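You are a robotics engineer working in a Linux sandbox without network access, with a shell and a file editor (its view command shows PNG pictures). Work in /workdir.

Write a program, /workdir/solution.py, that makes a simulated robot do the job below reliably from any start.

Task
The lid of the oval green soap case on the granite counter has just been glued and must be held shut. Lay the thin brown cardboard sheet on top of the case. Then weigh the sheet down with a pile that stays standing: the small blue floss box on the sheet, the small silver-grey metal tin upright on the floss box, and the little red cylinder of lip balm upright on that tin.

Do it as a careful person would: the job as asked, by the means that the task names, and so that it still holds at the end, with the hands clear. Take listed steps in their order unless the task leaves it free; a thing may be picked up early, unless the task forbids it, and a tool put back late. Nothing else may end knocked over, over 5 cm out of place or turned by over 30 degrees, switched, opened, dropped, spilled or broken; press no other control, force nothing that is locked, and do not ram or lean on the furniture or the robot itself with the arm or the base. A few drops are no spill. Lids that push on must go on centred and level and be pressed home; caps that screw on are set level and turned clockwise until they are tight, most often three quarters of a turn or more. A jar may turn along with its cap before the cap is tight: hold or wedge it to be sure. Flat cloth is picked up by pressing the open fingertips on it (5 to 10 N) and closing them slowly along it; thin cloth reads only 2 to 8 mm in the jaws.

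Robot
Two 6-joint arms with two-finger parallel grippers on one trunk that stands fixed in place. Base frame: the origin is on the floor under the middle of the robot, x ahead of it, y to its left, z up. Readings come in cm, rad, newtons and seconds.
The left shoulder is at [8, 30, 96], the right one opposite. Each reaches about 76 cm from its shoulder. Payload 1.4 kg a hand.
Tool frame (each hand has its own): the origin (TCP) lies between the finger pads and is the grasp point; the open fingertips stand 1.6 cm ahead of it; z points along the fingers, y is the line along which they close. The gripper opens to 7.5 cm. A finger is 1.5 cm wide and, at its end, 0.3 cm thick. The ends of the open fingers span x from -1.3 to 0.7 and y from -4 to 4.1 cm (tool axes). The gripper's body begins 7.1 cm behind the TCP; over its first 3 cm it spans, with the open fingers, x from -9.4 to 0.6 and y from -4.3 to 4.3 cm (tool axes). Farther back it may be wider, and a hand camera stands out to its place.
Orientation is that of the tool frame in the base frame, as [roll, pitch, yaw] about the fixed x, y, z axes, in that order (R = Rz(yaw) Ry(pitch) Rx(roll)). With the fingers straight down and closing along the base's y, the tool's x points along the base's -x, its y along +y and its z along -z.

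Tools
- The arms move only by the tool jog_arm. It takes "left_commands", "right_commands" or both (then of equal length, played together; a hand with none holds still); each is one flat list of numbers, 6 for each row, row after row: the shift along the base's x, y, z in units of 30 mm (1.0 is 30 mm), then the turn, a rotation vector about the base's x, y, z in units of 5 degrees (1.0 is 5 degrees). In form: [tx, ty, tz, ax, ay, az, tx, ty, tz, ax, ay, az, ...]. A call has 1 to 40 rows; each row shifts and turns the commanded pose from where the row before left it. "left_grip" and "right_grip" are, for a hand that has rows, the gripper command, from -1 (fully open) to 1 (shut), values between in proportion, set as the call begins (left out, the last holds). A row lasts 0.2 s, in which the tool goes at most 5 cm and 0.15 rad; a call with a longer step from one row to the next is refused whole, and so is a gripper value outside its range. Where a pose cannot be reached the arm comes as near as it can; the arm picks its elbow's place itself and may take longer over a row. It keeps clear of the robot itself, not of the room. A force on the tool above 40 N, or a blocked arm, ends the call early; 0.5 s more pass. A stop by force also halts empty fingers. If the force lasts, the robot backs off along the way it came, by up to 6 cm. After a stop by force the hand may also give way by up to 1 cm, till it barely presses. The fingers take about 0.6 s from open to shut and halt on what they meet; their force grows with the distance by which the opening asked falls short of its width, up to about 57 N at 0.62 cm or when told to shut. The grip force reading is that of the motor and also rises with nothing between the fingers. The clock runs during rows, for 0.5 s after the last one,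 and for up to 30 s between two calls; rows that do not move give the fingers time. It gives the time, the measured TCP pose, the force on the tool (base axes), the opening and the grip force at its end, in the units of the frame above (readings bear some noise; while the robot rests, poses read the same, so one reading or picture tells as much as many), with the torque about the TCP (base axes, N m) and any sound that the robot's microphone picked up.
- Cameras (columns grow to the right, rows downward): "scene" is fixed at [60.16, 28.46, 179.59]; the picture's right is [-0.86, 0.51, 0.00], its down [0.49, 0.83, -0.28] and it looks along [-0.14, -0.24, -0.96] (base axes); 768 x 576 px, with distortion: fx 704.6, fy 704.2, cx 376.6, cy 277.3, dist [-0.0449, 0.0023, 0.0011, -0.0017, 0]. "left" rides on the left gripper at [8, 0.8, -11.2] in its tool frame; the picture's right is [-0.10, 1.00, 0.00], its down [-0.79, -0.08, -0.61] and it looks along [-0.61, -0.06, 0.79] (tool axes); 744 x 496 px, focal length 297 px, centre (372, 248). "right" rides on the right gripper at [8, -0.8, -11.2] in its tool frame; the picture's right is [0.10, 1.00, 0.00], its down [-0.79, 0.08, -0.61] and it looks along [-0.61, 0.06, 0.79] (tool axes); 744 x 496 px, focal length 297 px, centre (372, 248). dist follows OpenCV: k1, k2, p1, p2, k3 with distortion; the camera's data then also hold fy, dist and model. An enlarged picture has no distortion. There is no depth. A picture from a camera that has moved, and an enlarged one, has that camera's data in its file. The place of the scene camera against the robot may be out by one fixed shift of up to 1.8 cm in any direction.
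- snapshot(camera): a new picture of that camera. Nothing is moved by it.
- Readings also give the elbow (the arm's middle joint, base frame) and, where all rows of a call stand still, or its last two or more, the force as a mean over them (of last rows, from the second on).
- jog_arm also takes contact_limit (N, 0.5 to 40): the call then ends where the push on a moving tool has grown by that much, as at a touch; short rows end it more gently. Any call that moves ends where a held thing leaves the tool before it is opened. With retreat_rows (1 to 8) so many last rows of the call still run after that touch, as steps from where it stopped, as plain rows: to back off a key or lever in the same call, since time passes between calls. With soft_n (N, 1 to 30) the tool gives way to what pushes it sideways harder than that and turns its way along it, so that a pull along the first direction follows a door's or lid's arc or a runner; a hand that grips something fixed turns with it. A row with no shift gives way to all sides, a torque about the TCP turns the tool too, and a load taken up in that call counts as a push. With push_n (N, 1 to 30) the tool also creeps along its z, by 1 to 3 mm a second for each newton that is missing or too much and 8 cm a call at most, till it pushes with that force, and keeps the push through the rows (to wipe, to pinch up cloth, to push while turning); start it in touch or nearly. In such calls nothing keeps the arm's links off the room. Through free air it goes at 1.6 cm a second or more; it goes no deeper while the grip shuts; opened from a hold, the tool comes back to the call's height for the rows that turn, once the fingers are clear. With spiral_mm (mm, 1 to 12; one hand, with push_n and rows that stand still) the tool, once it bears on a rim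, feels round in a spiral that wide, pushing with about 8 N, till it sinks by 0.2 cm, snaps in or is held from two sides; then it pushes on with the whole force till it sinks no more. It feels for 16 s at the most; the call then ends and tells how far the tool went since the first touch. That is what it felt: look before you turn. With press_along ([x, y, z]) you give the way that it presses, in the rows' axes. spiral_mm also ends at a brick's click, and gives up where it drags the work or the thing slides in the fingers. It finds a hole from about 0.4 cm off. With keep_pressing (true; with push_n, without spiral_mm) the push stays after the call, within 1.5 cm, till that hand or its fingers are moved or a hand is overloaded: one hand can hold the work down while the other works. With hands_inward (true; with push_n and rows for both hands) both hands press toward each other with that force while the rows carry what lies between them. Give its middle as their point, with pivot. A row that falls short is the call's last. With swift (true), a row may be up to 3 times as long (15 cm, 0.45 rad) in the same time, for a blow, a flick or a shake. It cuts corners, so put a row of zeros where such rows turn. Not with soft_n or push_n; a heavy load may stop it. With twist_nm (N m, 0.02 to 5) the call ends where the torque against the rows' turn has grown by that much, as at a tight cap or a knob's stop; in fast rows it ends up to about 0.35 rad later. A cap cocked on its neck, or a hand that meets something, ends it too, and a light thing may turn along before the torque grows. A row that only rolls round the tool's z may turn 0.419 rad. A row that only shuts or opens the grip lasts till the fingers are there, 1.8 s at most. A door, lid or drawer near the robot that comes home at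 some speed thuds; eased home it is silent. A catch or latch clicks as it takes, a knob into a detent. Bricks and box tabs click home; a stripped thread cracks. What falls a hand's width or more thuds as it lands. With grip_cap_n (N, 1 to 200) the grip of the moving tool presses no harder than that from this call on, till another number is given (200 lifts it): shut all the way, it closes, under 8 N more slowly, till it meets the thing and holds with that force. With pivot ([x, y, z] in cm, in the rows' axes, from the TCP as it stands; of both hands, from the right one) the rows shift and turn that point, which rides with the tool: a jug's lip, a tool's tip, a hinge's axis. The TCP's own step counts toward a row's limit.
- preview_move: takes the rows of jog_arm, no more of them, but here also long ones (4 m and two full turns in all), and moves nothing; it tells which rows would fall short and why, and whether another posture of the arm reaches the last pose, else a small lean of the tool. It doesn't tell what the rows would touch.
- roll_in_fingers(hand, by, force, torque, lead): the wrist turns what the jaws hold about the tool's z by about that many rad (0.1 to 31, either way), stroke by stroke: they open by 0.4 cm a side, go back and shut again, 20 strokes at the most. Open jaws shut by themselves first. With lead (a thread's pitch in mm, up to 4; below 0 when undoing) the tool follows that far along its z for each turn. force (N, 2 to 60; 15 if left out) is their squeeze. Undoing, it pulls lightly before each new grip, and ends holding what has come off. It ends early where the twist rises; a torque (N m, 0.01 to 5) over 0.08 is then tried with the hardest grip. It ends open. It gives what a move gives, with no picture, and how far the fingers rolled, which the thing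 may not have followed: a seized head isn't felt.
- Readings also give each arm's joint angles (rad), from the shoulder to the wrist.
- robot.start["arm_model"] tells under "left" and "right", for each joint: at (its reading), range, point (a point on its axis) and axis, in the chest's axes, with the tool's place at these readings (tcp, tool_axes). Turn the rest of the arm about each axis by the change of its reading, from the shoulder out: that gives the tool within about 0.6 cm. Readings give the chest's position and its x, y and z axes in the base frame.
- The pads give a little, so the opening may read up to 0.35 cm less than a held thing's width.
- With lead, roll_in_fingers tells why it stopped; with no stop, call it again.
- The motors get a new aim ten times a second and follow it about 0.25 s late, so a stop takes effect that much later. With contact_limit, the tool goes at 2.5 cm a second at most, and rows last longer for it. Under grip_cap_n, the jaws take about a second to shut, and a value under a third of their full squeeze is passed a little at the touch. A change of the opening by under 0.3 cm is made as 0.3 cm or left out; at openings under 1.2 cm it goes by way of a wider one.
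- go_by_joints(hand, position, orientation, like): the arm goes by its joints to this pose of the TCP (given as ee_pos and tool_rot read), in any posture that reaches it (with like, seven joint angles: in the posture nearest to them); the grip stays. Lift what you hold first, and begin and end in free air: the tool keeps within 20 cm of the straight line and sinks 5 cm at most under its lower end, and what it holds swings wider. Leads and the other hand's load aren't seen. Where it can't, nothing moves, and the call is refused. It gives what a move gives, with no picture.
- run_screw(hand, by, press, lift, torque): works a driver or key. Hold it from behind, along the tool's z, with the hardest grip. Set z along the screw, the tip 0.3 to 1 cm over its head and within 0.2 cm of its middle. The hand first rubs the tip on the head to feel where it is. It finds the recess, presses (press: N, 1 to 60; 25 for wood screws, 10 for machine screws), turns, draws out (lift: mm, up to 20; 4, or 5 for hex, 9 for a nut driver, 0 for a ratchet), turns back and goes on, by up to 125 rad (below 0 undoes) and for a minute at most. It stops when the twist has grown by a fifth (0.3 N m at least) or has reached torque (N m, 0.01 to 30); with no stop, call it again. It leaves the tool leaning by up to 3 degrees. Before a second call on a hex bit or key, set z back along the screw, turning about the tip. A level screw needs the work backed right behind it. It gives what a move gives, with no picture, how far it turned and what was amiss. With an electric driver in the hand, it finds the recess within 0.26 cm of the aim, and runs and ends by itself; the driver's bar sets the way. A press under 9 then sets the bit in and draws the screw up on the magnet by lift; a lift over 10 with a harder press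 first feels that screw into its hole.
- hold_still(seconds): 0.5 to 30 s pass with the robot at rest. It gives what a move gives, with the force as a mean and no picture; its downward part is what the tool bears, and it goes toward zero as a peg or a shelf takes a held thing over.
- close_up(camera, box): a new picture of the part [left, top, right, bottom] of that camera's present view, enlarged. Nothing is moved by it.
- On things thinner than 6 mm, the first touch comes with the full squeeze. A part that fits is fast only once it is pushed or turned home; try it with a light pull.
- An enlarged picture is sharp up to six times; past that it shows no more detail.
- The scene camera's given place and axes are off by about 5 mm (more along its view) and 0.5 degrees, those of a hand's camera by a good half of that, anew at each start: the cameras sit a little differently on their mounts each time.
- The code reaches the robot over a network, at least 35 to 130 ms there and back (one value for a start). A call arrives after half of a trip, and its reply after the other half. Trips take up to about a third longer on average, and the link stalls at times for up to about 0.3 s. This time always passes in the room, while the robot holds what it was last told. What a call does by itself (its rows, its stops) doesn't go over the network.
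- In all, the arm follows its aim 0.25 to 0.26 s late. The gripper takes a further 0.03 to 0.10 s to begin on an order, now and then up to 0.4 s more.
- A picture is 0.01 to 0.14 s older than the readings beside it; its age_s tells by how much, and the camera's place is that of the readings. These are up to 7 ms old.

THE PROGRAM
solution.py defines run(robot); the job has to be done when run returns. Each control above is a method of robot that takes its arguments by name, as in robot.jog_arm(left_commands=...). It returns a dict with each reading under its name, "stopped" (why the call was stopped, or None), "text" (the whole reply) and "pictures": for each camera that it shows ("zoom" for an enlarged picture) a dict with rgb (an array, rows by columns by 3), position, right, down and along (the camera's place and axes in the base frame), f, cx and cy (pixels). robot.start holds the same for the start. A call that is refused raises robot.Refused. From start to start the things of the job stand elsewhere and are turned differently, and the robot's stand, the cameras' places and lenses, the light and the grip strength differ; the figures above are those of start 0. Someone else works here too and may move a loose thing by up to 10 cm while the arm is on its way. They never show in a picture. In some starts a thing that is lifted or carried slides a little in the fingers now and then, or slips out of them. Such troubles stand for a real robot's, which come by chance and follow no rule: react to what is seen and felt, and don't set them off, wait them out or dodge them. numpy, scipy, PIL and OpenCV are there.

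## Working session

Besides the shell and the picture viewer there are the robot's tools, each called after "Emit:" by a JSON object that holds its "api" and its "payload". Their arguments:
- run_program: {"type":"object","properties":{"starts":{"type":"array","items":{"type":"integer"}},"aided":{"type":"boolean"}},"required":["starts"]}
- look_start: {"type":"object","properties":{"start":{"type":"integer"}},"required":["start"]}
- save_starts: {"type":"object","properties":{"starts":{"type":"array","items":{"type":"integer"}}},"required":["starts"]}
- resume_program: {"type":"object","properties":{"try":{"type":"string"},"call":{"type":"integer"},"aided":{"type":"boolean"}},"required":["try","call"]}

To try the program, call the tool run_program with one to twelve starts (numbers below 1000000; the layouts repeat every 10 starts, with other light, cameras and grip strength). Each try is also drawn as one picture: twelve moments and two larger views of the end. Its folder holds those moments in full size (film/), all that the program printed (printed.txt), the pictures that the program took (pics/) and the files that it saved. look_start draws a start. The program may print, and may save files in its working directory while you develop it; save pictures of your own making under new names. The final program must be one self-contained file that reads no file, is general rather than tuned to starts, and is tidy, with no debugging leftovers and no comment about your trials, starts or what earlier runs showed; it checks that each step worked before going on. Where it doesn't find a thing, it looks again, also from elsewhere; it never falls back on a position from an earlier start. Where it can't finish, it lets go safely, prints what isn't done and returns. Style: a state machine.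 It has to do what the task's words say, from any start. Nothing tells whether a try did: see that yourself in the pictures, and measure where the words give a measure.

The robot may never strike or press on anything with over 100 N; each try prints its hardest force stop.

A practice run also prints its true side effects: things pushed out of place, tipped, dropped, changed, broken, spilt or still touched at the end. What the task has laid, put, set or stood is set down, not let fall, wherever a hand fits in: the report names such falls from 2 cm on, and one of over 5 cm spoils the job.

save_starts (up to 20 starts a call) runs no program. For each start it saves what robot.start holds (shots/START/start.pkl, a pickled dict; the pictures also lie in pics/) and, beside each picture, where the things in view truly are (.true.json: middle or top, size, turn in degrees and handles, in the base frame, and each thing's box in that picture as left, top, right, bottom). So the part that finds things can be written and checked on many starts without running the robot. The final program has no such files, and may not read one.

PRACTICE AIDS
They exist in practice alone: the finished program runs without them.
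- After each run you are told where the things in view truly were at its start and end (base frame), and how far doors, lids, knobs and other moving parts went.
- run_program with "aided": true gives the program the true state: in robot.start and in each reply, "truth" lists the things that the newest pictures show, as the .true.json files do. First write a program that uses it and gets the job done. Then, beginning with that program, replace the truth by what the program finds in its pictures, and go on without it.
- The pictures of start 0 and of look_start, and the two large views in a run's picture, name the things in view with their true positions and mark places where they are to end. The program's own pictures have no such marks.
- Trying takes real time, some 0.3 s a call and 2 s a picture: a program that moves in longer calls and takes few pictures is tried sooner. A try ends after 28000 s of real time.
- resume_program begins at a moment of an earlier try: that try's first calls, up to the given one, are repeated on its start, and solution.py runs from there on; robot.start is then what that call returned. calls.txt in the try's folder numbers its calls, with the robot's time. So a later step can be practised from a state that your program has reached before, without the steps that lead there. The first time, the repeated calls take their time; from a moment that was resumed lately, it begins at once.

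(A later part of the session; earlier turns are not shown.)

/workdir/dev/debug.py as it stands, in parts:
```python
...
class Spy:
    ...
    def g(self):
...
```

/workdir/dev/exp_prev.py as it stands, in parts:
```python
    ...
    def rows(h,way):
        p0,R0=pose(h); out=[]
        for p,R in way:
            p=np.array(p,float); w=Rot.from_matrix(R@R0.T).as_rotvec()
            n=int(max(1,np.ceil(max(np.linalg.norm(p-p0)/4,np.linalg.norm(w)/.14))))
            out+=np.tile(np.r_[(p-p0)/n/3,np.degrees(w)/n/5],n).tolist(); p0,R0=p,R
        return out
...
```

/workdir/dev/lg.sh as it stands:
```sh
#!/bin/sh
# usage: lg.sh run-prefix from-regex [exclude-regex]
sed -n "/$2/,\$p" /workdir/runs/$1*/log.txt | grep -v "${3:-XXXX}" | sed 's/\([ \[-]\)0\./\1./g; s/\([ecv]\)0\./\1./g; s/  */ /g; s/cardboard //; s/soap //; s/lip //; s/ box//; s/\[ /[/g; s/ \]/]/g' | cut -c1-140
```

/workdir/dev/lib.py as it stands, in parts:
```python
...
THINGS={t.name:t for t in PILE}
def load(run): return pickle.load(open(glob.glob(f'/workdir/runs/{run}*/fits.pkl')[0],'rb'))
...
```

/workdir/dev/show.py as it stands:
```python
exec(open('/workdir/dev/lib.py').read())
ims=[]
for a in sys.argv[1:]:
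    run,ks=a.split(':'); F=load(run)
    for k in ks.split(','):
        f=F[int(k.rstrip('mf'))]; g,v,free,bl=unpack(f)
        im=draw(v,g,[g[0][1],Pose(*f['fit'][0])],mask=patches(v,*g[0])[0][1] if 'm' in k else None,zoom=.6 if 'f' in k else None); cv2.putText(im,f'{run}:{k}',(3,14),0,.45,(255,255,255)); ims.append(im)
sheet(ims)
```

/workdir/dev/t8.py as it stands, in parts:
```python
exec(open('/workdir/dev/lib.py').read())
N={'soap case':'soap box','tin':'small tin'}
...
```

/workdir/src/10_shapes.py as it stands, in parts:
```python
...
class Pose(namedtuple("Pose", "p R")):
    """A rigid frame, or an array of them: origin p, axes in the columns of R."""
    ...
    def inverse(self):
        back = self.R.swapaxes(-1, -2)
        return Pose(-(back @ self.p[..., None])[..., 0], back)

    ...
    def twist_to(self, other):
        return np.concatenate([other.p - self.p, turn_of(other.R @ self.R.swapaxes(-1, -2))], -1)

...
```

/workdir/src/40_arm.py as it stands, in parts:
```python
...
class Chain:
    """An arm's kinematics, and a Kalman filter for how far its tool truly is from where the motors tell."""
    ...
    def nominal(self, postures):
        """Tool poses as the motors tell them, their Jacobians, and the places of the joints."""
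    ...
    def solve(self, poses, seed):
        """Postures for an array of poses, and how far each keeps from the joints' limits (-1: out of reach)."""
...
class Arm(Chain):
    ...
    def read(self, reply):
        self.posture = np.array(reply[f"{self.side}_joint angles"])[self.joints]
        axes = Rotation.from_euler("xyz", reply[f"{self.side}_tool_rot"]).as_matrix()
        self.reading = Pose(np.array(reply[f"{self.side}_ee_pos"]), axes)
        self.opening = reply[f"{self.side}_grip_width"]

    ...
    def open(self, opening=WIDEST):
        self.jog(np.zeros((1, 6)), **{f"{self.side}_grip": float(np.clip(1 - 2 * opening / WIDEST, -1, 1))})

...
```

View /workdir/runs/012_start8/film.png

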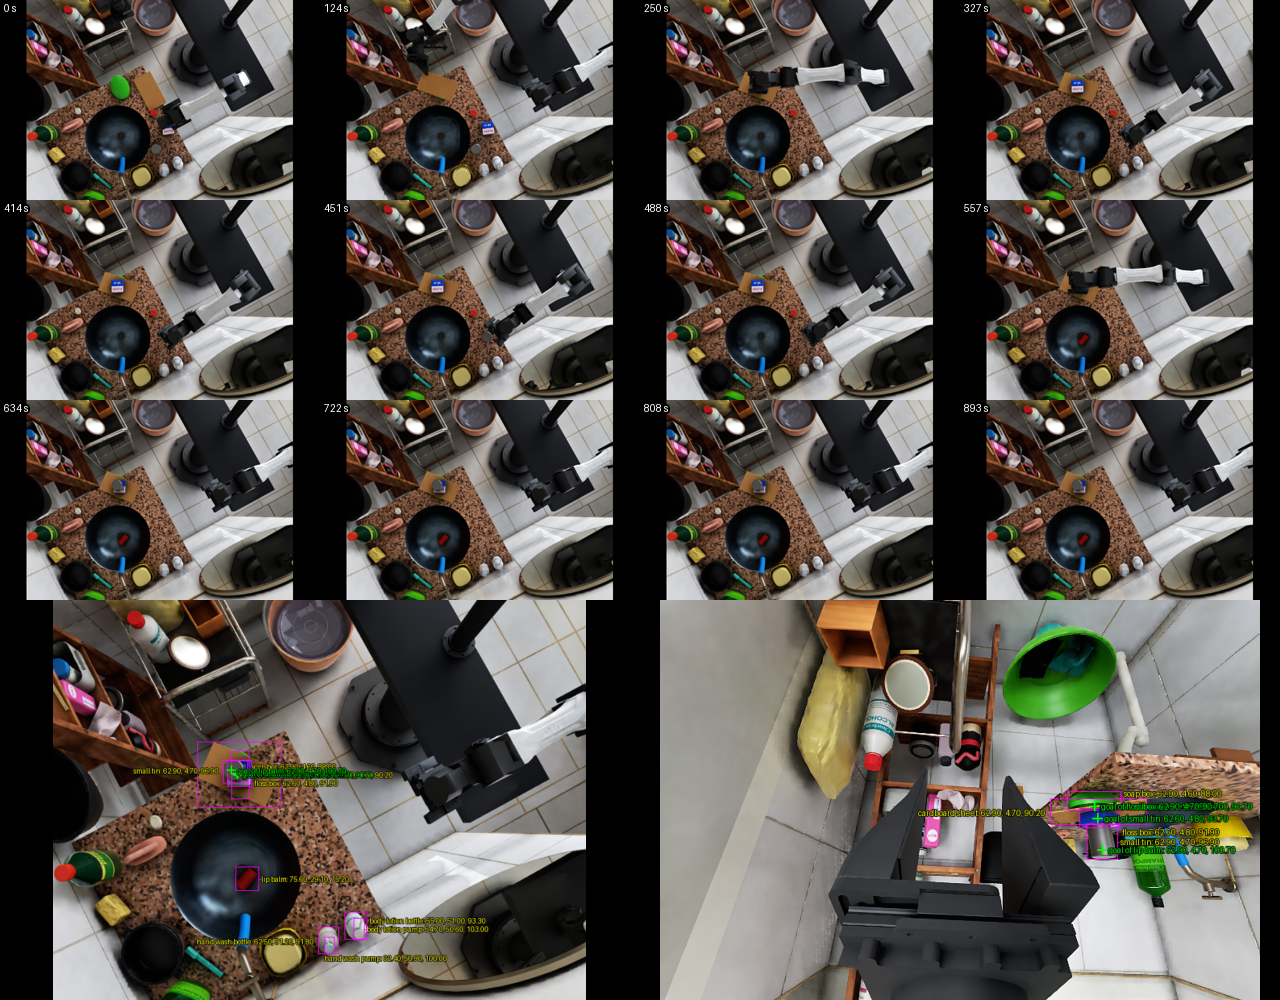

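```bash
cd /workdir && dev/lg.sh 012_start8 "GRASP call 147" "casex1\|sheetx1\|balmx1\|zoom" | sed -n '1,62p;' | cut -c1-150; echo ......; dev/lg.sh 012_start8 "GRASP call 236" "casex1\|sheetx1\|balmx1\|zoom" | sed -n '1,26p;'
```

```text
GRASP call 147 t=232
 locate left ok doubt .10 d[.01 .01 -.] r[-. . -.]
 fit#316 hand tinx1 d[-.13 .1 .04] r[. . .] e.81 c.82 v1.00
 slide [-.17 .09 .14] [-. -.1 -.] got [-.04 .03 .1] [-.1 . -.4] lag [-.3 .2 .1] F[4 1 0]
 slide [. . 2.] [. . .] got [-.34 -.18 .96] [-.3 1.5 -.2] lag [.4 .2 1.8] F[0 0 -3]
 locate left ok doubt .09 d[-. .01 -.03] r[-. . .]
 fit#326 hand tinx1 d[-.31 -.05 .24] r[-.1 .8 .] e.59 c.76 v1.00
 fit#327 hand tinx1 d[-.31 -.05 .24] r[-.1 .8 .] e.59 c.76 v1.00
 fit#328 hand tinx1 d[-1.08 -.17 .25] r[-1.6 9.1 .] e.56 c.75 v1.00
 fit#329 hand tinx1 d[.57 .09 -.05] r[1.9 -11.1 -.] e.55 c.77 v1.00
 fit#330 hand tinx1 d[-.13 -.01 .29] r[.4 -2.4 -.] e.31 c.82 v1.00 BAD
 fit#331 hand tinx1 d[-.25 -.01 -.09] r[-.1 .9 .] e.29 c.80 v1.00 BAD
 fit#332 hand tinx1 d[.55 .09 1.12] r[1.7 -10.1 -.] e.49 c.77 v1.00
 fit#333 hand tinx1 d[.18 .04 -.19] r[.9 -5.3 -.] e.25 c.75 v1.00 BAD
 fit#334 hand tinx1 d[-.06 .01 .03] r[-.2 1.4 -.] e.26 c.77 v1.00 BAD
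 fit#335 hand tinx1 d[.01 .05 .71] r[-.3 1.1 .1] e.22 c.83 v1.00 BAD
 opening 4.72
CARRY call 153 t=240
ALIGN call 154 t=249
 locate left ok doubt .10 d[.01 .01 .] r[. . .]
 fit#336 hand tinx1 d[.17 -.06 .01] r[-1.5 -3.5 -.] e.70 c.85 v1.00
 fit#340 hand flossx1 d[-.03 -.07 .02] r[. . .7] e.98 c.64 v.84
 fit#346 hand flossx2 d[.06 -.11 .] r[. . .] e.81 c.65 v.84
 slide [.24 -.24 -1.06] [1.1 2.7 .1] got [.01 -.17 -1.17] [1.4 3.1 -.1] lag [.2 -.2 -.1] F[-6 3 -2]
 slide [.23 -.07 .12] [-.3 -.5 .2] got [.15 .04 -.06] [-.1 -.2 .4] lag [.4 -.2 .2] F[-6 3 -2]
 slide [.08 -.11 .18] [-.3 -.3 -.2] got [.17 -.15 .39] [-.2 -.3 -.4] lag [.2 -.2 -.] F[-3 2 -1]
 slide [-.09 .04 -.21] [-. . .2] got [.06 . -.2] [. -. .1] lag [.1 -.1 .4] F[2 -1 1]
 locate left ok doubt .10 d[-.01 -. -.01] r[. . -.]
 fit#347 hand tinx1 d[-.08 .03 .02] r[.9 1.9 .] e.67 c.81 v1.00
 fit#348 hand tinx1 d[-.08 .03 .02] r[.9 1.9 .] e.67 c.81 v1.00
 fit#349 hand tinx1 d[-.87 .4 .06] r[5.4 11.8 .] e.57 c.79 v1.00
 fit#350 hand tinx1 d[.81 -.38 -.34] r[-4.6 -10.1 -.] e.53 c.83 v1.00
 fit#351 hand tinx1 d[-.08 .04 1.12] r[2. 4.2 .] e.57 c.83 v1.00
 fit#352 hand tinx1 d[-.63 .28 -.33] r[4.2 9.5 -.] e.44 c.87 v1.00
 fit#353 hand tinx1 d[.83 -.38 .85] r[-4.6 -10.1 -.] e.53 c.84 v1.00
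 fit#354 hand tinx1 d[.18 -.08 -.13] r[-.8 -1.8 -.] e.43 c.88 v.93
 fit#355 hand tinx1 d[-.41 .18 -.15] r[3.8 8.4 -.] e.45 c.90 v.91
 fit#356 hand tinx1 d[.1 -.04 .28] r[-1.2 -2.4 .] e.28 c.89 v1.00 BAD
 fit#360 hand flossx1 d[.04 .02 .08] r[. . .7] e.90 c.69 v.98
 fit#366 hand flossx2 d[.14 -.03 .05] r[. . .] e.74 c.71 v1.00
 slide [-.22 .11 -.51] [-1. -1.9 -.] got [-.16 .08 -1.16] [-1. -1.7 -.2] lag [-.1 .1 1.1] F[5 -3 1]
 slide [-.06 .03 .65] [. -.1 .1] got [-.23 .03 1.04] [.2 .1 -.1] lag [. . 1.6] F[7 -3 1]
 slide [.17 -.01 -.39] [-.2 -.2 .2] got [.1 .09 -.68] [.1 .1 .4] lag [.3 -. -.2] F[-1 0 0]
 slide [.06 -.1 .28] [-.3 -.3 -.2] got [.09 -.14 .34] [-.3 -.2 -.3] lag [.3 -.2 .7] F[-3 1 -1]
 locate left ok doubt .09 d[-. -.02 -.01] r[. . .]
 fit#367 hand tinx1 d[-.17 .06 .04] r[.2 .7 -.] e.66 c.86 v1.00
 fit#368 hand tinx1 d[-.17 .06 .04] r[.2 .7 -.] e.66 c.86 v1.00
 fit#369 hand tinx1 d[-.83 .39 .03] r[4.8 10.4 -.] e.51 c.85 v1.00
 fit#370 hand tinx1 d[.46 -.22 -1.24] r[-3.3 -7.1 .] e.26 c.91 v1.00 BAD
 fit#371 hand tinx1 d[-.19 .07 1.19] r[.8 1.9 -.] e.63 c.86 v1.00
 fit#372 hand tinx1 d[-.5 .24 .14] r[3.3 7.2 -.] e.41 c.90 v1.00
 fit#373 hand tinx1 d[.67 -.33 .84] r[-4.7 -9.9 .] e.54 c.88 v1.00
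 fit#374 hand tinx1 d[-.34 .13 -.25] r[1.1 2.4 -.] e.35 c.93 v.84 BAD
 fit#375 hand tinx1 d[-.21 .1 -.2] r[2.8 6.2 -.] e.42 c.94 v.84
 fit#376 hand tinx1 d[.13 -.06 .27] r[-1.5 -3. .] e.33 c.90 v.98 BAD
 fit#380 hand flossx1 d[.11 .06 .09] r[. . .4] e.97 c.75 v.94
 fit#386 hand flossx2 d[.17 .03 .05] r[. . .] e.79 c.74 v.96
SET_DOWN call 168 t=263
 slide [.02 .03 -.77] [-.1 -.5 .1] got [.19 -.14 -.71] [-.1 -.7 -.] lag [.1 .2 .7] F[3 -1 1]
 slide [-. . -.41] [-. -. .] got [.4 -.29 -.03] [-.8 -1.8 -.1] lag [-.4 .3 .3] F[6 -2 1]
 slide [-. . -.4] [. . .] got [.31 -.17 -.06] [-.4 -1. -.] lag [-.4 .2 -.8] F[6 -3 3]
 locate left ok doubt .09 d[. . -.] r[. . -.]
......
GRASP call 236 t=358
 locate left ok doubt .06 d[-. . .] r[-. -. -.]
 fit#600 hand tinx1 d[-.02 .02 .04] r[. . .] e.80 c.79 v1.00
 slide [-.15 -.04 .01] [-.2 .4 -.2] got [-.03 -.09 .09] [-.1 . -.3] lag [-.1 .2 .2] F[0 -1 -1]
 slide [. . 2.] [. . .] got [-.38 -.18 1.03] [-.3 1.7 -.2] lag [.4 .2 1.4] F[0 1 -4]
 locate left ok doubt .06 d[-. .01 -.] r[-. . .]
 fit#607 hand tinx1 d[-.01 .02 .09] r[.1 -.7 .] e.61 c.75 v1.00
 fit#608 hand tinx1 d[-.01 .02 .09] r[.1 -.7 .] e.61 c.75 v1.00
 fit#609 hand tinx1 d[-.54 -.02 .34] r[.5 -2.2 .] e.45 c.74 v1.00
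 fit#610 hand tinx1 d[.8 .14 -.19] r[2. -12.5 -.] e.59 c.75 v1.00
 fit#611 hand tinx1 d[-.28 -.03 .53] r[.1 -.7 -.] e.38 c.76 v1.00 BAD
 fit#612 hand tinx1 d[-.79 -.09 .36] r[-1. 6.4 -.] e.36 c.76 v1.00 BAD
 fit#613 hand tinx1 d[1.02 .16 .98] r[2.2 -14.1 -.] e.64 c.75 v1.00
 fit#614 hand tinx1 d[.19 .05 .31] r[.8 -5.5 -.] e.39 c.74 v1.00 BAD
 fit#615 hand tinx1 d[-.56 -.06 .1] r[-1. 5.9 -.] e.35 c.73 v1.00 BAD
 fit#616 hand tinx1 d[.06 .04 .26] r[1. -6.7 .] e.26 c.74 v1.00 BAD
 opening 4.69
CARRY call 242 t=366
ALIGN call 243 t=374
 locate left ok doubt .07 d[. .01 .] r[. . .]
 fit#617 hand tinx1 d[-.07 .06 -.04] r[.2 .5 .] e.70 c.87 v1.00
 fit#621 hand flossx1 d[-.02 -.06 .01] r[. . .5] e.96 c.61 v.81
 fit#627 hand flossx2 d[.07 -.1 -.02] r[. . .] e.79 c.63 v.81
 slide [.07 -.2 -1.04] [-.7 -1.4 .2] got [.1 -.15 -2.32] [-.1 -.2 .1] lag [-.2 -.2 1.6] F[8 -2 0]
 slide [-.03 -.05 1.29] [-.7 -1.2 .2] got [-.17 -.06 .94] [-.4 -1.1 .4] lag [-.1 -.2 1.9] F[6 -2 0]
 slide [.15 .01 .34] [-.2 -.1 -.2] got [.15 .13 .1] [.2 .6 -.3] lag [.1 -. .1] F[-8 3 -3]
```

```bash
cd /workdir && dev/lg.sh 012_start8 "ALIGN call 320" "hand tinx1\|casex1\|locate" | sed -n '1,30p;' | cut -c1-150; echo; dev/lg.sh 012_start8 "ALIGN call 182" "casex1\|locate\|sheetx1\|flossx1\|balmx1" | sed -n '1,36p' | grep -v BAD; python3 dev/show.py 012_start8:326,336,347,351,326m,336m,367,607
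```

```text
ALIGN call 320 t=497
 fit#800 hand flossx1 d[.25 .07 .06] r[. . .5] e.97 c.53 v.77
 fit#806 hand flossx2 d[.39 .02 .07] r[. . .] e.71 c.58 v.78
 slide [.65 -.11 -.53] [.5 .8 .2] got [.45 .35 -1.49] [1.4 2.3 .4] lag [-.1 -. -.9] F[1 0 1]
 slide [.19 -.46 .97] [-.9 -1.5 -.2] got [.04 -.25 .04] [-.2 -.2 -.2] lag [-.4 -.3 -.8] F[-3 1 -1]
 slide [.15 -.22 .93] [-.7 -1.3 .] got [.1 -.22 -.] [.1 -.5 .2] lag [-.5 -.1 -1.] F[2 0 2]
 slide [.05 . .93] [-.7 -.9 -.2] got [-.02 .16 .01] [-.1 .4 -.1] lag [-.4 .2 -1.1] F[-1 1 1]
 TROUBLE the left hand is held up
RECOVER call 326 t=505
 slide [. . 2.] [. . .] got [-.37 .25 -.93] [.8 1.8 -.1] lag [-4.5 2.1 -10.9] F[-3 2 12]
 fit#807 zoom balmx1 d[-. . .] r[. . .] e.97 c1.00 v1.00
SURVEY call 331 t=520
 fit#810 zoom balmx1 d[.6 .48 .] r[. . .] e.18 c.00 v1.00 GONE
 fit#811 zoom flossx1 d[-.96 .69 .] r[. . -3.4] e.84 c.71 v1.00
 fit#812 zoom flossx1 d[-.87 .41 .] r[. . -3.4] e.47 c.73 v1.00
SEARCH call 334 t=520
 fit#813 hand balmx1 d[-1.36 -.24 .] r[. . .] e.21 c.24 v1.00 GONE
 fit#814 hand balmx1 d[.17 .15 .] r[. -. -5.3] e.36 c.34 v.96 GONE
 fit#815 hand balmx1 d[-.96 .2 .] r[. . -15.9] e.46 c.45 v.47
PLAN call 341 t=542
 tin left merit -.13 yaw 9 pitch 55 spot [60.88 4.74 91.56] grip 
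CARRY call 341 t=542
ALIGN call 342 t=550
 fit#827 hand sheetx1 d[.23 .2 .17] r[. . -3.3] e.87 c.92 v.23 BAD
 fit#828 hand flossx1 d[.38 .06 .11] r[. . .2] e.94 c.85 v.52
 fit#834 hand flossx2 d[.36 .07 .13] r[. . .] e.69 c.87 v.52
 slide [1.21 -.36 1.17] [-2.5 -5.2 .2] got [1.18 -.43 -.07] [-2.1 -3.9 .1] lag [. .3 .7] F[8 -3 2]
 slide [.03 .07 1.24] [-.4 -1.3 .1] got [.3 -.14 2.04] [-.9 -2.4 -.1] lag [.1 .2 1.5] F[8 -4 1]
 slide [-.27 .21 -.8] [.5 1.1 .2] got [-.35 .34 -.78] [.7 1. .4] lag [.1 .1 1.5] F[1 0 -1]
 fit#838 hand flossx1 d[.15 .17 .07] r[. . .8] e.97 c.55 v.76

ALIGN call 182 t=289
 fit#413 hand tinx1 d[.19 -.07 .08] r[-2.3 -5.1 .] e.78 c.89 v1.00
 fit#417 hand flossx1 d[-.02 -.09 -.01] r[. . .4] e.79 c.63 v.72
 fit#423 hand flossx2 d[.08 -.13 -.03] r[. . .] e.74 c.65 v.73
 slide [.14 -.23 -1.15] [2.1 4.7 .1] got [-.03 -.25 -1.43] [2.5 5.3 .1] lag [.1 -.1 .1] F[-7 4 -2]
 slide [.17 .02 .28] [-.4 -.6 -.] got [.09 .11 .23] [-.2 -. -.1] lag [.1 . .3] F[0 -1 -1]
 fit#424 hand tinx1 d[-.2 .08 .06] r[1. 2.3 -.] e.57 c.86 v1.00
 fit#425 hand tinx1 d[-.2 .08 .06] r[1. 2.3 -.] e.57 c.86 v1.00
 fit#426 hand tinx1 d[-.92 .43 .08] r[5.8 12.4 -.] e.57 c.86 v1.00
 fit#428 hand tinx1 d[-.14 .06 1.2] r[1.5 3.1 -.] e.52 c.87 v1.00
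 fit#429 hand tinx1 d[-.53 .24 -.12] r[3.3 7.4 -.] e.44 c.90 v1.00
 fit#430 hand tinx1 d[.81 -.38 .86] r[-4.8 -10.5 .] e.49 c.88 v1.00
 fit#431 hand tinx1 d[.17 -.07 .07] r[-1. -2.2 .] e.40 c.91 v.93
 fit#432 hand tinx1 d[-.4 .18 -.03] r[3.4 7.6 -.] e.42 c.92 v.91
 fit#437 hand flossx1 d[.07 .1 .05] r[. . 1.] e.91 c.71 v.99
 fit#443 hand flossx2 d[.18 .05 .01] r[. . .] e.70 c.71 v1.00
 slide [.13 .07 -.47] [-1.2 -2.8 -.1] got [.09 -.04 -1.06] [-1. -2.5 -.3] lag [.1 .3 .9] F[11 -6 2]
 slide [.04 .11 .59] [-.2 -.2 .2] got [-.1 .28 .25] [.3 .7 .4] lag [.2 .2 1.8] F[0 0 -3]
 slide [.15 -.17 .33] [-.4 -.9 -.1] got [.03 -.38 .24] [-.6 -.9 -.5] lag [. . 1.8] F[8 -4 0]
 slide [.12 .22 .09] [.1 -.1 .4] got [-.1 .42 -.3] [.7 .8 .6] lag [.3 .1 .4] F[-5 2 -2]
 fit#444 hand tinx1 d[.24 -.09 .01] r[-1.2 -2.8 -.] e.61 c.84 v1.00
 fit#445 hand tinx1 d[.24 -.09 .01] r[-1.2 -2.8 -.] e.61 c.84 v1.00
 fit#446 hand tinx1 d[-.68 .32 .08] r[4.1 9.1 .] e.67 c.82 v1.00
 fit#448 hand tinx1 d[.15 -.04 1.1] r[.4 .7 -.] e.62 c.86 v1.00
 fit#449 hand tinx1 d[-.55 .26 .24] r[3.8 8.4 .] e.54 c.89 v.96
 fit#450 hand tinx1 d[1.09 -.47 .76] r[-6.1 -13.5 -.] e.63 c.86 v1.00
 fit#451 hand tinx1 d[.43 -.17 -.1] r[-1.9 -4.3 -.] e.53 c.96 v.76
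 fit#452 hand tinx1 d[-.3 .15 -.18] r[3.3 7.5 .] e.64 c.96 v.74
 fit#457 hand flossx1 d[.16 .09 .07] r[. . .1] e.88 c.95 v.41
 fit#463 hand flossx2 d[.25 .07 .01] r[. . .] e.75 c.86 v.41
CARRY call 194 t=300
ALIGN call 195 t=309
```

View /workdir/dev/m.png

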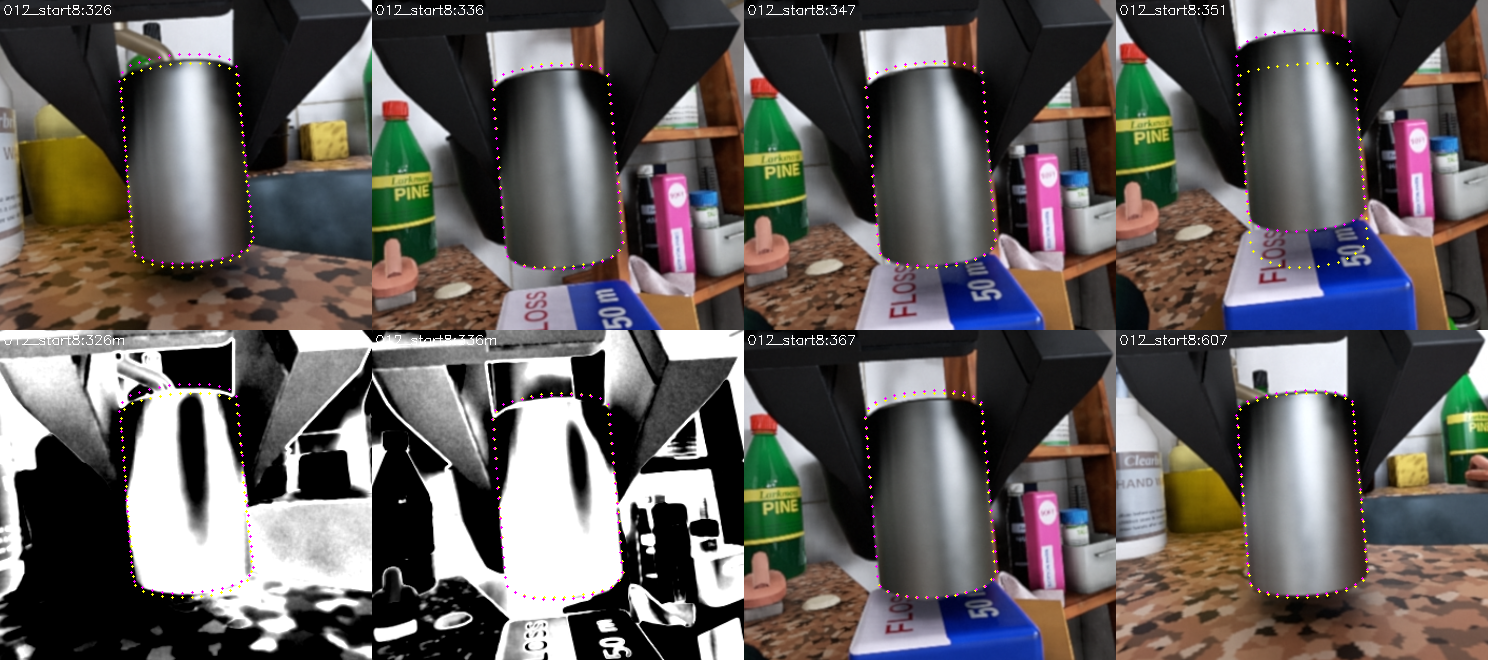

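```bash
cd /workdir && dev/lg.sh 012_start3 "PLAN" "slide\|locate\|fit#" | cut -c1-130 | paste -sd'|' | sed 's/ call / /g; s/ t=[0-9]*//g' | cut -c1-4200; cat dev/exp_fric.py; ls runs
```

```text
PLAN 42| sheet right merit -2.16 yaw 10 pitch 78 spot [68.37 .27 88.56] grip [-7.5 5. 1.1]|REACH 42|GRASP 53| opening .36|CARRY 61|ALIGN 62|SET_DOWN 72|RELEASE 80|SURVEY 84|PLAN 90| floss left merit -.85 yaw 41 pitch 65 spot [68.49 .31 88.96] grip [. . 2.3]|REACH 90|GRASP 102| opening 5.78|CARRY 111|ALIGN 113|CARRY 115|ALIGN 116|SET_DOWN 136|RELEASE 141|SURVEY 145|PLAN 151| floss right merit -.77 yaw 57 pitch 60 spot [68.56 .21 88.96] grip [. . 2.3]|REACH 151|GRASP 162| opening 6.17|CARRY 168|ALIGN 169| TROUBLE the sheet is no longer where it was|RECOVER 171|SURVEY 177|SEARCH 183| TROUBLE not to be seen: sheet|RECOVER 190|SURVEY 197|SEARCH 202|PLAN 207| floss right merit -.77 yaw 59 pitch 60 spot [50.64 3.32 84.56] grip |CARRY 207|ALIGN 208|CARRY 210|ALIGN 211|SET_DOWN 223|RELEASE 228|SURVEY 232|PLAN 240| sheet right merit -.98 yaw 45 pitch 87 spot [68.37 .27 88.56] grip [-7.5 5. .72]|REACH 240|GRASP 255| opening .34|CARRY 265|ALIGN 266|SET_DOWN 281|RELEASE 289|SURVEY 293|PLAN 299| floss right merit -.74 yaw 37 pitch 60 spot [68.57 .43 88.96] grip [. . 2.3]|REACH 299|GRASP 312| opening 6.16|CARRY 317| !! stopped stopped in row 8 (right hand): the held thing left the tool; the commanded pose is now the measured one| TROUBLE the right arm was stopped: stopped in row 8 (right hand): the held thing left the tool; the commanded pose is now the mea|RECOVER 318|SURVEY 325|PLAN 329| floss right merit -.74 yaw 38 pitch 60 spot [68.66 .35 88.96] grip |CARRY 329|ALIGN 330| TROUBLE the floss is not in the fingers|RECOVER 331|SURVEY 339|PLAN 345| floss left merit -.78 yaw -12 pitch 65 spot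 [68.58 .42 88.96] grip [. . 2.3]|REACH 345|GRASP 358| opening 6.21|CARRY 366|ALIGN 367|SET_DOWN 380|RELEASE 386|SURVEY 390|PLAN 396| floss left merit -.79 yaw -13 pitch 65 spot [68.58 .43 88.96] grip [. . 2.3]|REACH 396|GRASP 409| opening 6.23|CARRY 417|ALIGN 418|CARRY 423|ALIGN 424|SET_DOWN 443| TROUBLE the floss has not come down on its spot|RECOVER 450|SURVEY 460|PLAN 467| floss left merit -.79 yaw -16 pitch 65 spot [51.28 32.76 84.56] grip |CARRY 467|ALIGN 468|CARRY 481|ALIGN 482|CARRY 484|ALIGN 485|CARRY 487|ALIGN 488|CARRY 490|ALIGN 491|SET_DOWN 513| TROUBLE the floss has not come down on its spot|RECOVER 519|SURVEY 526|PLAN 530| floss left merit -.79 yaw -16 pitch 65 spot [50.64 9.08 84.56] grip |CARRY 530|ALIGN 531|CARRY 536|ALIGN 537|CARRY 539|ALIGN 540|SET_DOWN 557| TROUBLE the floss has not come down on its spot|RECOVER 565|SURVEY 575|PLAN 579| floss left merit -.79 yaw -16 pitch 65 spot [50.64 9.08 84.56] grip |CARRY 579|ALIGN 580|SET_DOWN 592| TROUBLE the floss has not come down on its spot|RECOVER 599|SURVEY 609|SEARCH 616| !! 617 right hand out of reach, approached as far as the arm can: row 27 (row 27: the arm would meet the other arm; short by 1.5 | !! 619 right hand out of reach, approached as far as the arm can: row 2 (row 2: the arm would meet the other arm; short by .3 cm |PLAN 623| floss left merit -.79 yaw -16 pitch 65 spot [50. 30.2 84.56] grip |CARRY 623|ALIGN 624|SET_DOWN 636| TROUBLE the floss has not come down on its spot|RECOVER 643|SURVEY 649|PLAN 653| floss left merit -.79 yaw -16 pitch 65 spot [50.64 9.08 84.56] grip |CARRY 653|ALIGN 654|SET_DOWN 668|RELEASE 674|SURVEY 678|PLAN 684| floss left merit -.79 yaw -16 pitch 65 spot [68.58 .43 88.96] grip [. . 2.3]|REACH 684|GRASP 696| opening 6.21|CARRY 704|ALIGN 705|SET_DOWN 719|RELEASE 724|SURVEY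 728|PLAN 734| floss left merit -.79 yaw -13 pitch 65 spot [68.58 .43 88.96] grip [. . 2.3]|REACH 734|GRASP 747| opening 6.16|CARRY 754| !! 755 heard: thud, thud| !! stopped stopped in row 11 (left hand): the held thing left the tool; the commanded pose is now the measured one| TROUBLE the left arm was stopped: stopped in row 11 (left hand): the held thing left the tool; the commanded pose is now the meas|RECOVER 755|SURVEY 764|SEARCH 770| !! 771 right hand out of reach, approached as far as the arm can: row 18 (row 18: the arm would meet the other arm; short by .8 c|PLAN 773| floss left merit -.79 yaw -17 pitch 65 spot [50.64 6.52 84.56] grip |CARRY 773|ALIGN 774| TROUBLE the floss is not in the fingers|RECOVER 775|SURVEY 785|SEARCH 793|PLAN 796| TROUBLE no hand can bring the shee

import pickle
def run(robot):
    log=[]; rng=np.random.default_rng(1)
    for side,sg in(('left',1),('right',-1)):
        a=Arm(robot,side); j=a.jog
        def jog(tw,a=a,j=j,**k):
            j(tw,**k); log.append((a.side,tw,a.posture.copy(),tuple(a.reading)))
        a.jog=jog; log.append((side,np.zeros((0,6)),a.posture.copy(),tuple(a.reading)))
        a.slide(np.array([-3,0,9.5,0,-10*DEG,0]),2.)
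        for p,yaw,pitch,roll in(((30,sg*30,103),0,35,0),((45,sg*25,106),0,55,0),((60,sg*8,108),-sg*20,70,0),((38,sg*14,106),-sg*10,75,sg*80)):
            t=aimed([p],[yaw*DEG],pitch*DEG,roll*DEG); q=a.solve(t,a.facing(t))[0][0]
            a.follow(np.array([a.posture,q]),2.5)
            for k in range(9):
                d=rng.normal(size=6)*np.repeat([1,.02],3)*(1.5 if k%3==0 else .3); a.slide(d)
        t=aimed([(26,sg*30,102)],[0.],30*DEG); a.follow(np.array([a.posture,a.solve(t,a.facing(t))[0][0]]),2.5)
    pickle.dump(({k:v for k,v in robot.start.items() if k!='pictures'},log),open('fric.pkl','wb'))
002_start0
003_start0
004_start0
004_start1
004_start6
004_start9
005_start8
006_start6
008_start1
009_start1
010_start1
010_start4
010_start9
011_start1
011_start8
012_start3
012_start8
```

View /workdir/runs/012_start3/film.png

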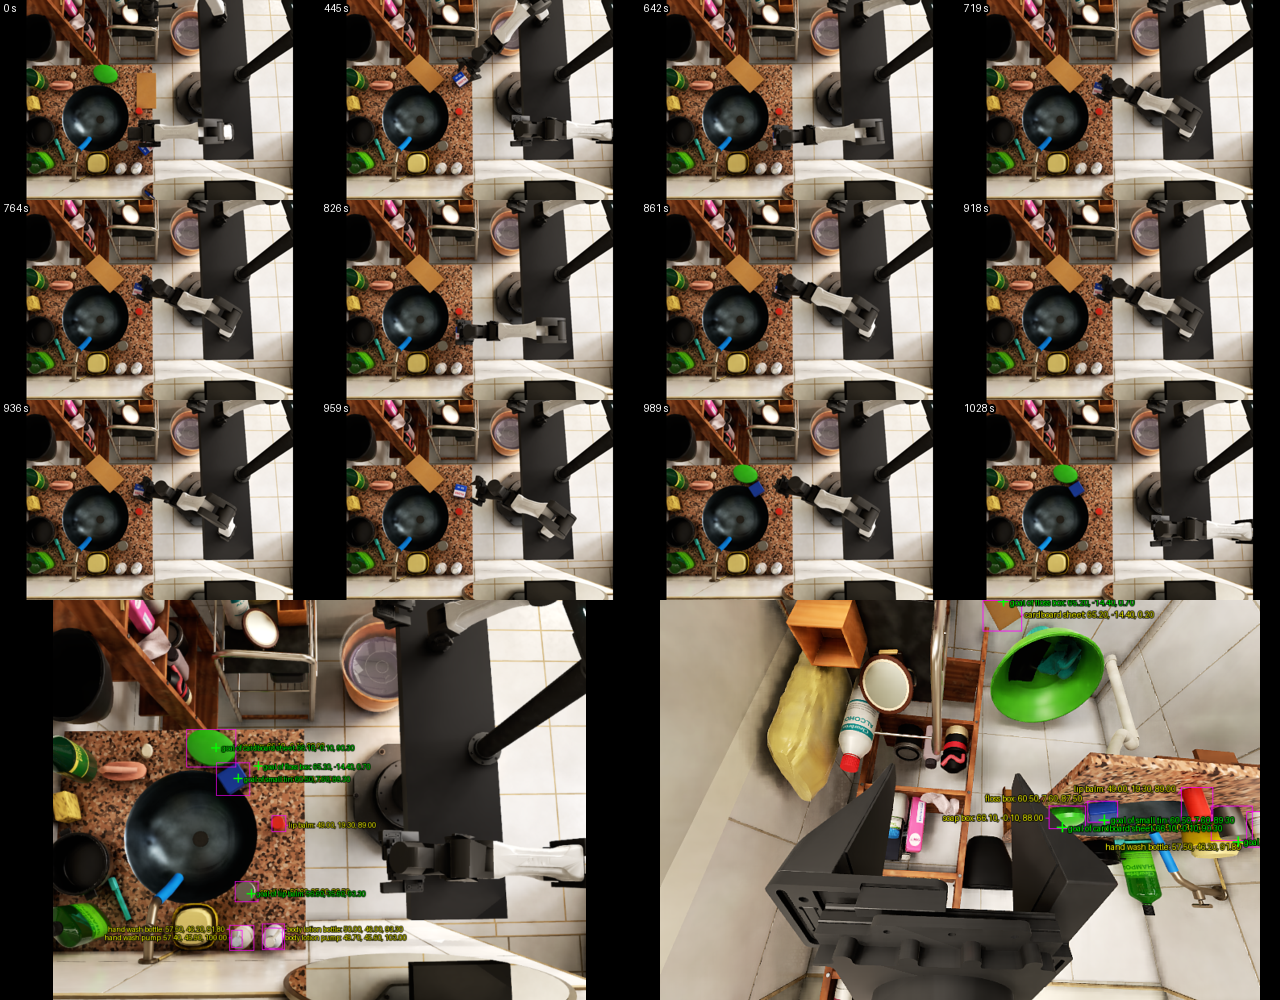

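```bash
cd /workdir && cat > dev/seat.py <<'E'
exec(open('/workdir/dev/lib.py').read())
# seat history of a held thing in the hand camera: re-fit widely
F=load(sys.argv[1]); name=sys.argv[2]; last=None; ims=[]; seen=set(); out=[]
for k,f in enumerate(F):
    if f['kind']=='hand' and f['group'][0][0].startswith(name) and f['free'].shape[1]==6 and id(f['picture']) not in seen:
        seen.add(id(f['picture']))
        same=[(g['fit'][1]+.5*g['fit'][2],j) for j,g in enumerate(F[k:k+10],k) if g['picture'] is f['picture'] and g['free'].shape[1]==6]
        j=max(same)[1]; g=F[j]; cam=Pose(*g['pose']); P=Pose(*g['fit'][0]); rel=cam.inverse()@P; th=THINGS[f['group'][0][0]]
        if f['state']=='grasp': ref=cam.inverse()@Pose(*f['group'][0][1]); out.append('\n')
        r=ref.inverse()@rel; d=r(th.solid.middle)-th.solid.middle
        out.append(f"#{j}{f['state'][0]} dz{d[2]:.1f} h{np.hypot(*d[:2]):.1f} t{np.degrees(r.tilt):.0f} e{g['fit'][1]:.1f}|")
print(''.join(out).replace('0.','.'))
E
python3 dev/seat.py 012_start3 floss; python3 dev/seat.py 012_start8 floss;  python3 dev/seat.py 011_start1 floss
```

```text
#193g dz.4 h1.2 t18 e.7|#203a dz.4 h1.2 t18 e.8|#220a dz.5 h1.4 t21 e.8|#229a dz.5 h1.4 t21 e.8|#238a dz.5 h1.4 t20 e.8|#247a dz.5 h1.5 t22 e.8|#256s dz.2 h1.7 t18 e.7|
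#314g dz.2 h.2 t2 e.8|#323a dz-2.5 h.7 t35 e.8|#384a dz-2.4 h.3 t26 e.8|#392a dz-2.4 h.3 t28 e.9|#400a dz-2.4 h.3 t26 e.8|#408a dz-2.4 h.3 t26 e.8|#416s dz-2.4 h.3 t25 e.9|
#617g dz.0 h.1 t3 e.7|
#717g dz.8 h.2 t16 e.7|#725a dz.8 h.2 t16 e.8|#734a dz.8 h.2 t16 e.8|#743a dz.8 h.2 t16 e.8|#756s dz.2 h.2 t5 e.6|
#823g dz-.2 h.2 t4 e.7|#829a dz-.2 h.3 t3 e.8|#841a dz.6 h.2 t16 e.9|#862a dz.6 h.2 t15 e.6|#876a dz.6 h.1 t17 e.7|#885a dz.5 h.1 t15 e.7|#900a dz-.1 h.2 t2 e.7|#915s dz-.1 h.2 t2 e.7|#964a dz-.1 h.2 t3 e.7|#980a dz.7 h.1 t18 e.6|#1000a dz-.1 h.1 t2 e.7|#1017a dz.6 h.1 t17 e.7|#1036a dz-.1 h.1 t2 e.8|#1053a dz.6 h.1 t17 e.7|#1073a dz.3 h.2 t8 e.7|#1089a dz.6 h.1 t17 e.9|#1108a dz-.1 h.2 t1 e.6|#1125a dz.6 h.1 t17 e.7|#1142s dz.6 h.1 t18 e.6|#1175a dz.7 h.1 t20 e.8|#1190a dz-.1 h.2 t2 e.8|#1204a dz.4 h.1 t15 e.8|#1220a dz.1 h.2 t14 e.8|#1229a dz.1 h.2 t14 e.8|#1238a dz.2 h.2 t16 e.8|#1247a dz.1 h.2 t14 e.7|#1256s dz.1 h.2 t14 e.8|#1293a dz.1 h.2 t14 e.8|#1302a dz.1 h.2 t13 e.8|#1311a dz.1 h.2 t12 e.7|#1320s dz.1 h.2 t13 e.8|#1386a dz.1 h.2 t15 e.8|#1401a dz.1 h.2 t14 e.8|#1409a dz.2 h.2 t15 e.8|#1417s dz.1 h.2 t16 e.7|#1431a dz-.4 h.3 t14 e.9|#1440a dz-.4 h.4 t13 e.8|#1449a dz-.4 h.4 t13 e.9|#1458s dz-.4 h.4 t12 e.7|
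#1518g dz.8 h.2 t18 e.8|#1530a dz.7 h.2 t16 e.8|#1544a dz.7 h.2 t16 e.8|#1553a dz.7 h.2 t16 e.8|#1563s dz.4 h.2 t9 e.5|
#1632g dz-.6 h.8 t4 e.6|

#228g dz.1 h.2 t0 e.9|#229a dz-.0 h.1 t3 e.9|#239a dz-.0 h.1 t3 e.9|#249a dz-.0 h.1 t3 e.9|#262s dz-.4 h.2 t1 e.7|

#271g dz-.1 h.4 t2 e.8|#280a dz-.0 h.4 t1 e.9|#290a dz.1 h.4 t2 e.8|#300a dz-.1 h.4 t2 e.8|#310a dz-.0 h.4 t1 e.9|#320s dz-.1 h.4 t2 e.8|
```

```bash
cd /workdir && dev/lg.sh 012_start3 "GRASP call 102" "casex1\|sheetx1\|balmx1\|zoom\|tinx1\|BAD\|GONE" | sed -n '1,14p;' | cut -c1-150; python3 dev/show.py 012_start3:193,314,323,617,717,829,841,1632
```

```text
GRASP call 102 t=169
 locate left -- doubt .19 d[. . .] r[. . .]
 fit#181 hand flossx1 d[.31 .71 .43] r[. . .6] e.61 c.99 v1.00
 slide [.41 .66 .36] [.2 .1 .8] got [.6 .75 .3] [.1 .1 .7] lag [.2 . -.] F[-4 0 1]
 slide [-.18 -.1 .06] [.1 .1 .1] got [-.35 -.1 -.33] [-. .5 -.1] lag [-.2 -.1 .3] F[3 -1 -1]
 slide [.16 .01 .39] [.1 -.5 .2] got [-.12 .09 .15] [.4 .3 .4] lag [.4 -.1 .8] F[-1 1 -3]
 slide [.28 -.08 .23] [-.2 -.7 -.3] got [.41 -.08 .34] [-.2 -1. -.3] lag [.4 -.1 .8] F[1 0 -2]
 slide [. . 2.] [. . .] got [-.15 .05 1.76] [-. .3 .1] lag [.3 -. .9] F[0 0 -3]
 locate left ok doubt .18 d[.05 -.06 -.06] r[-.1 . -.]
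 fit#191 hand flossx1 d[-.73 -.69 -.42] r[-.8 1.4 .2] e.62 c1.00 v1.00
 fit#192 hand flossx1 d[-.73 -.69 -.42] r[-.8 1.4 .2] e.62 c1.00 v1.00
 fit#193 hand flossx1 d[-1.06 -1. .42] r[.8 -.5 .2] e.67 c.99 v1.00
 fit#194 hand flossx1 d[.5 .39 -.44] r[7.8 -8.1 .3] e.57 c1.00 v1.00
 fit#195 hand flossx1 d[-1.19 -1.26 .34] r[-5.8 7. .2] e.54 c.85 v1.00
```

View /workdir/dev/m.png

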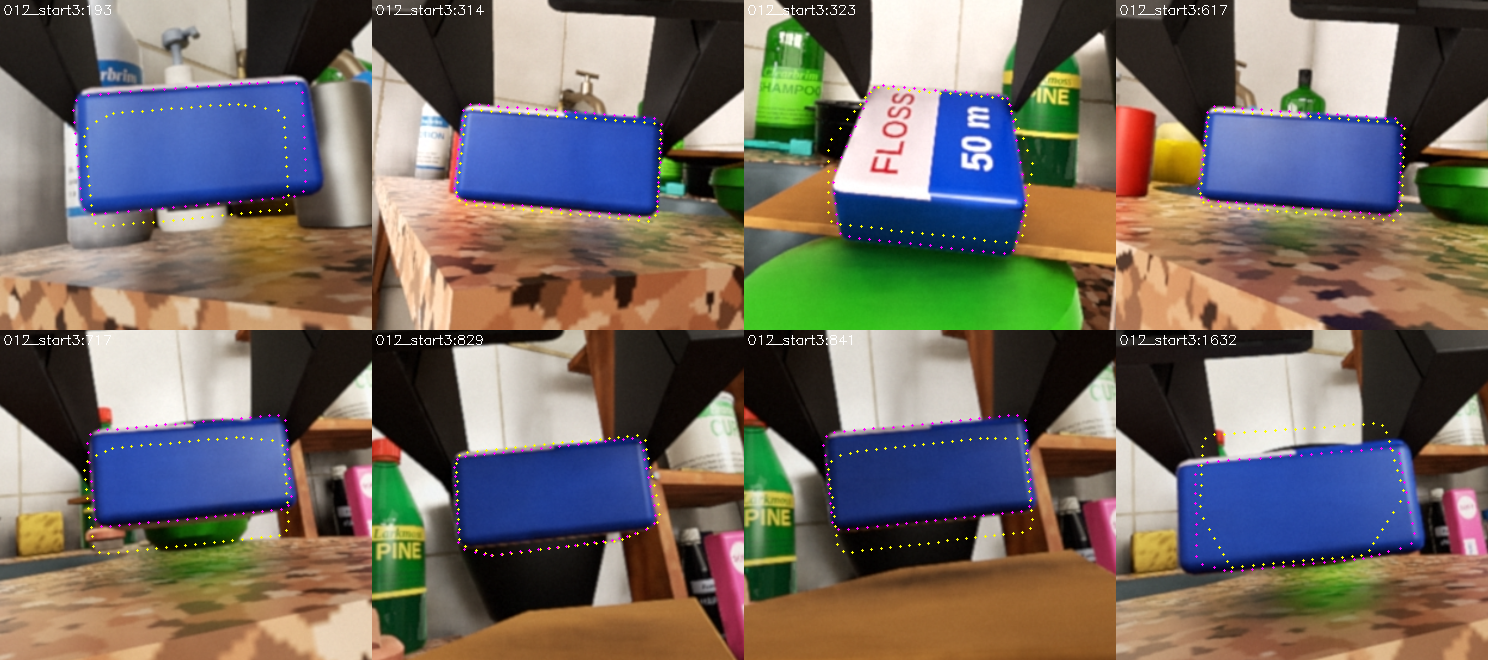

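```bash
cd /workdir && ls runs/00[56]*/ | head -20; cat > dev/t22.py <<'E'
exec(open('/workdir/dev/lib.py').read())
for fn in glob.glob('runs/*/fric.pkl'):
    st,log=pickle.load(open(fn,'rb'))
    for side in('left','right'):
        ch=Chain(st['arm_model'][side],np.array(st['chest position'])); L=[l for l in log if l[0]==side]
        res=np.array([ch.nominal(l[2])[0].twist_to(Pose(*l[3])) for l in L])
        print(fn,side,'fk resid sd',res[:,:3].std(0).round(3),np.degrees(res[:,3:].std(0)).round(3),'max',np.abs(res[:,:3]).max().round(2))
        cmd=Pose(*L[0][3]); rows=[]
        for a,b in zip(L,L[1:]):
            cmd=reduce(Pose.twisted,b[1],cmd); t,J,_=ch.nominal(b[2])
            lag=np.linalg.solve(J,Pose(*b[3]).twist_to(cmd)); rows.append(np.r_[np.degrees(b[2]-a[2]),np.degrees(lag)])
        R=np.array(rows)
        for j in range(6):
            p,m=R[R[:,j]>.25,6+j],R[R[:,j]<-.25,6+j]
            print(f'   j{j+1} + {np.median(p):.2f}±{p.std():.2f}  - {np.median(m):.2f}±{m.std():.2f}',end='')
        print()
print(st['arm_model']['left'])
E
python3 dev/t22.py
```

```text
runs/005_start8/:
calls.txt
film
film.png
log.pkl
pics
printed.txt
solution.py

runs/006_start6/:
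calls.txt
film
film.png
pics
printed.txt
solution.py
runs/010_start4/fric.pkl left fk resid sd [0.02 0.03 0.03] [0.05 0.06 0.07] max 0.09
   j1 + 0.24±0.17  - -0.13±0.19   j2 + 0.51±0.25  - -0.28±0.24   j3 + 0.35±0.26  - -0.63±0.26   j4 + 0.36±0.31  - -0.33±0.35   j5 + 0.43±0.19  - -0.11±0.28   j6 + 0.27±0.19  - -0.42±0.18
runs/010_start4/fric.pkl right fk resid sd [0.02 0.03 0.03] [0.05 0.06 0.05] max 0.09
   j1 + 0.20±0.16  - -0.39±0.13   j2 + 0.20±0.22  - -0.45±0.23   j3 + 0.49±0.27  - -0.35±0.21   j4 + 0.35±0.30  - -0.52±0.34   j5 + 0.31±0.24  - -0.42±0.23   j6 + 0.08±0.17  - -0.41±0.22
runs/010_start9/fric.pkl left fk resid sd [0.02 0.03 0.03] [0.05 0.06 0.06] max 0.09
   j1 + 0.26±0.23  - -0.23±0.13   j2 + 0.57±0.17  - -0.21±0.40   j3 + 0.37±0.22  - -0.64±0.22   j4 + 0.30±0.34  - -0.38±0.27   j5 + 0.33±0.26  - -0.34±0.19   j6 + 0.38±0.17  - -0.35±0.15
runs/010_start9/fric.pkl right fk resid sd [0.02 0.03 0.03] [0.05 0.04 0.06] max 0.09
   j1 + 0.16±0.12  - -0.32±0.17   j2 + 0.29±0.30  - -0.34±0.22   j3 + 0.46±0.31  - -0.47±0.22   j4 + 0.48±0.41  - -0.49±0.29   j5 + 0.05±0.30  - -0.32±0.23   j6 + 0.24±0.24  - -0.28±0.26
runs/010_start1/fric.pkl left fk resid sd [0.02 0.02 0.04] [0.06 0.06 0.05] max 0.08
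   j1 + 0.19±0.13  - -0.09±0.05   j2 + 0.36±0.18  - -0.30±0.24   j3 + 0.30±0.26  - -0.55±0.25   j4 + 0.36±0.22  - -0.35±0.21   j5 + 0.37±0.19  - -0.21±0.11   j6 + 0.26±0.17  - -0.12±0.16
runs/010_start1/fric.pkl right fk resid sd [0.02 0.02 0.03] [0.03 0.07 0.06] max 0.1
   j1 + 0.24±0.09  - -0.16±0.16   j2 + 0.41±0.23  - -0.38±0.21   j3 + 0.35±0.23  - -0.71±0.20   j4 + 0.63±0.45  - -0.37±0.33   j5 + 0.39±0.25  - -0.16±0.28   j6 + 0.33±0.13  - -0.19±0.14
{'at': [-0.00279, 0.4653, 0.0, 1.62682, 1.0458, 1.56661, -0.00436], 'range': [[-2.58309, 3.01942], [-1.53589, 2.05949], [0.0, 0.0], [0.03491, 3.05433], [-1.53589, 1.53589], [0.03491, 3.10669], [-2.05949, 2.05949]], 'point': [[6.0, 30.0, -4.09], [8.0, 30.0, 0.0], [8.0, 30.0, 0.0], [19.85, 30.04, 23.59], [44.08, 30.1, 16.59], [48.06, 30.12, 9.21], [44.12, 30.09, 5.66]], 'axis': [[0.0, 0.0, -1.0], [-0.0028, 1.0, 0.0], [0.0, 0.0, 0.0], [-0.0028, 1.0, 0.0], [-0.0028, 1.0, 0.0], [1.0, 0.0028, 0.0036], [-0.0037, 0.0041, 1.0]], 'slides': [False, False, False, False, False, False, False], 'tcp': [39.77, 30.05, -7.45], 'tool_axes': [[-1.0, 0.0016, -0.0037], [0.0016, 1.0, -0.0041], [0.0037, -0.0041, -1.0]]}
```

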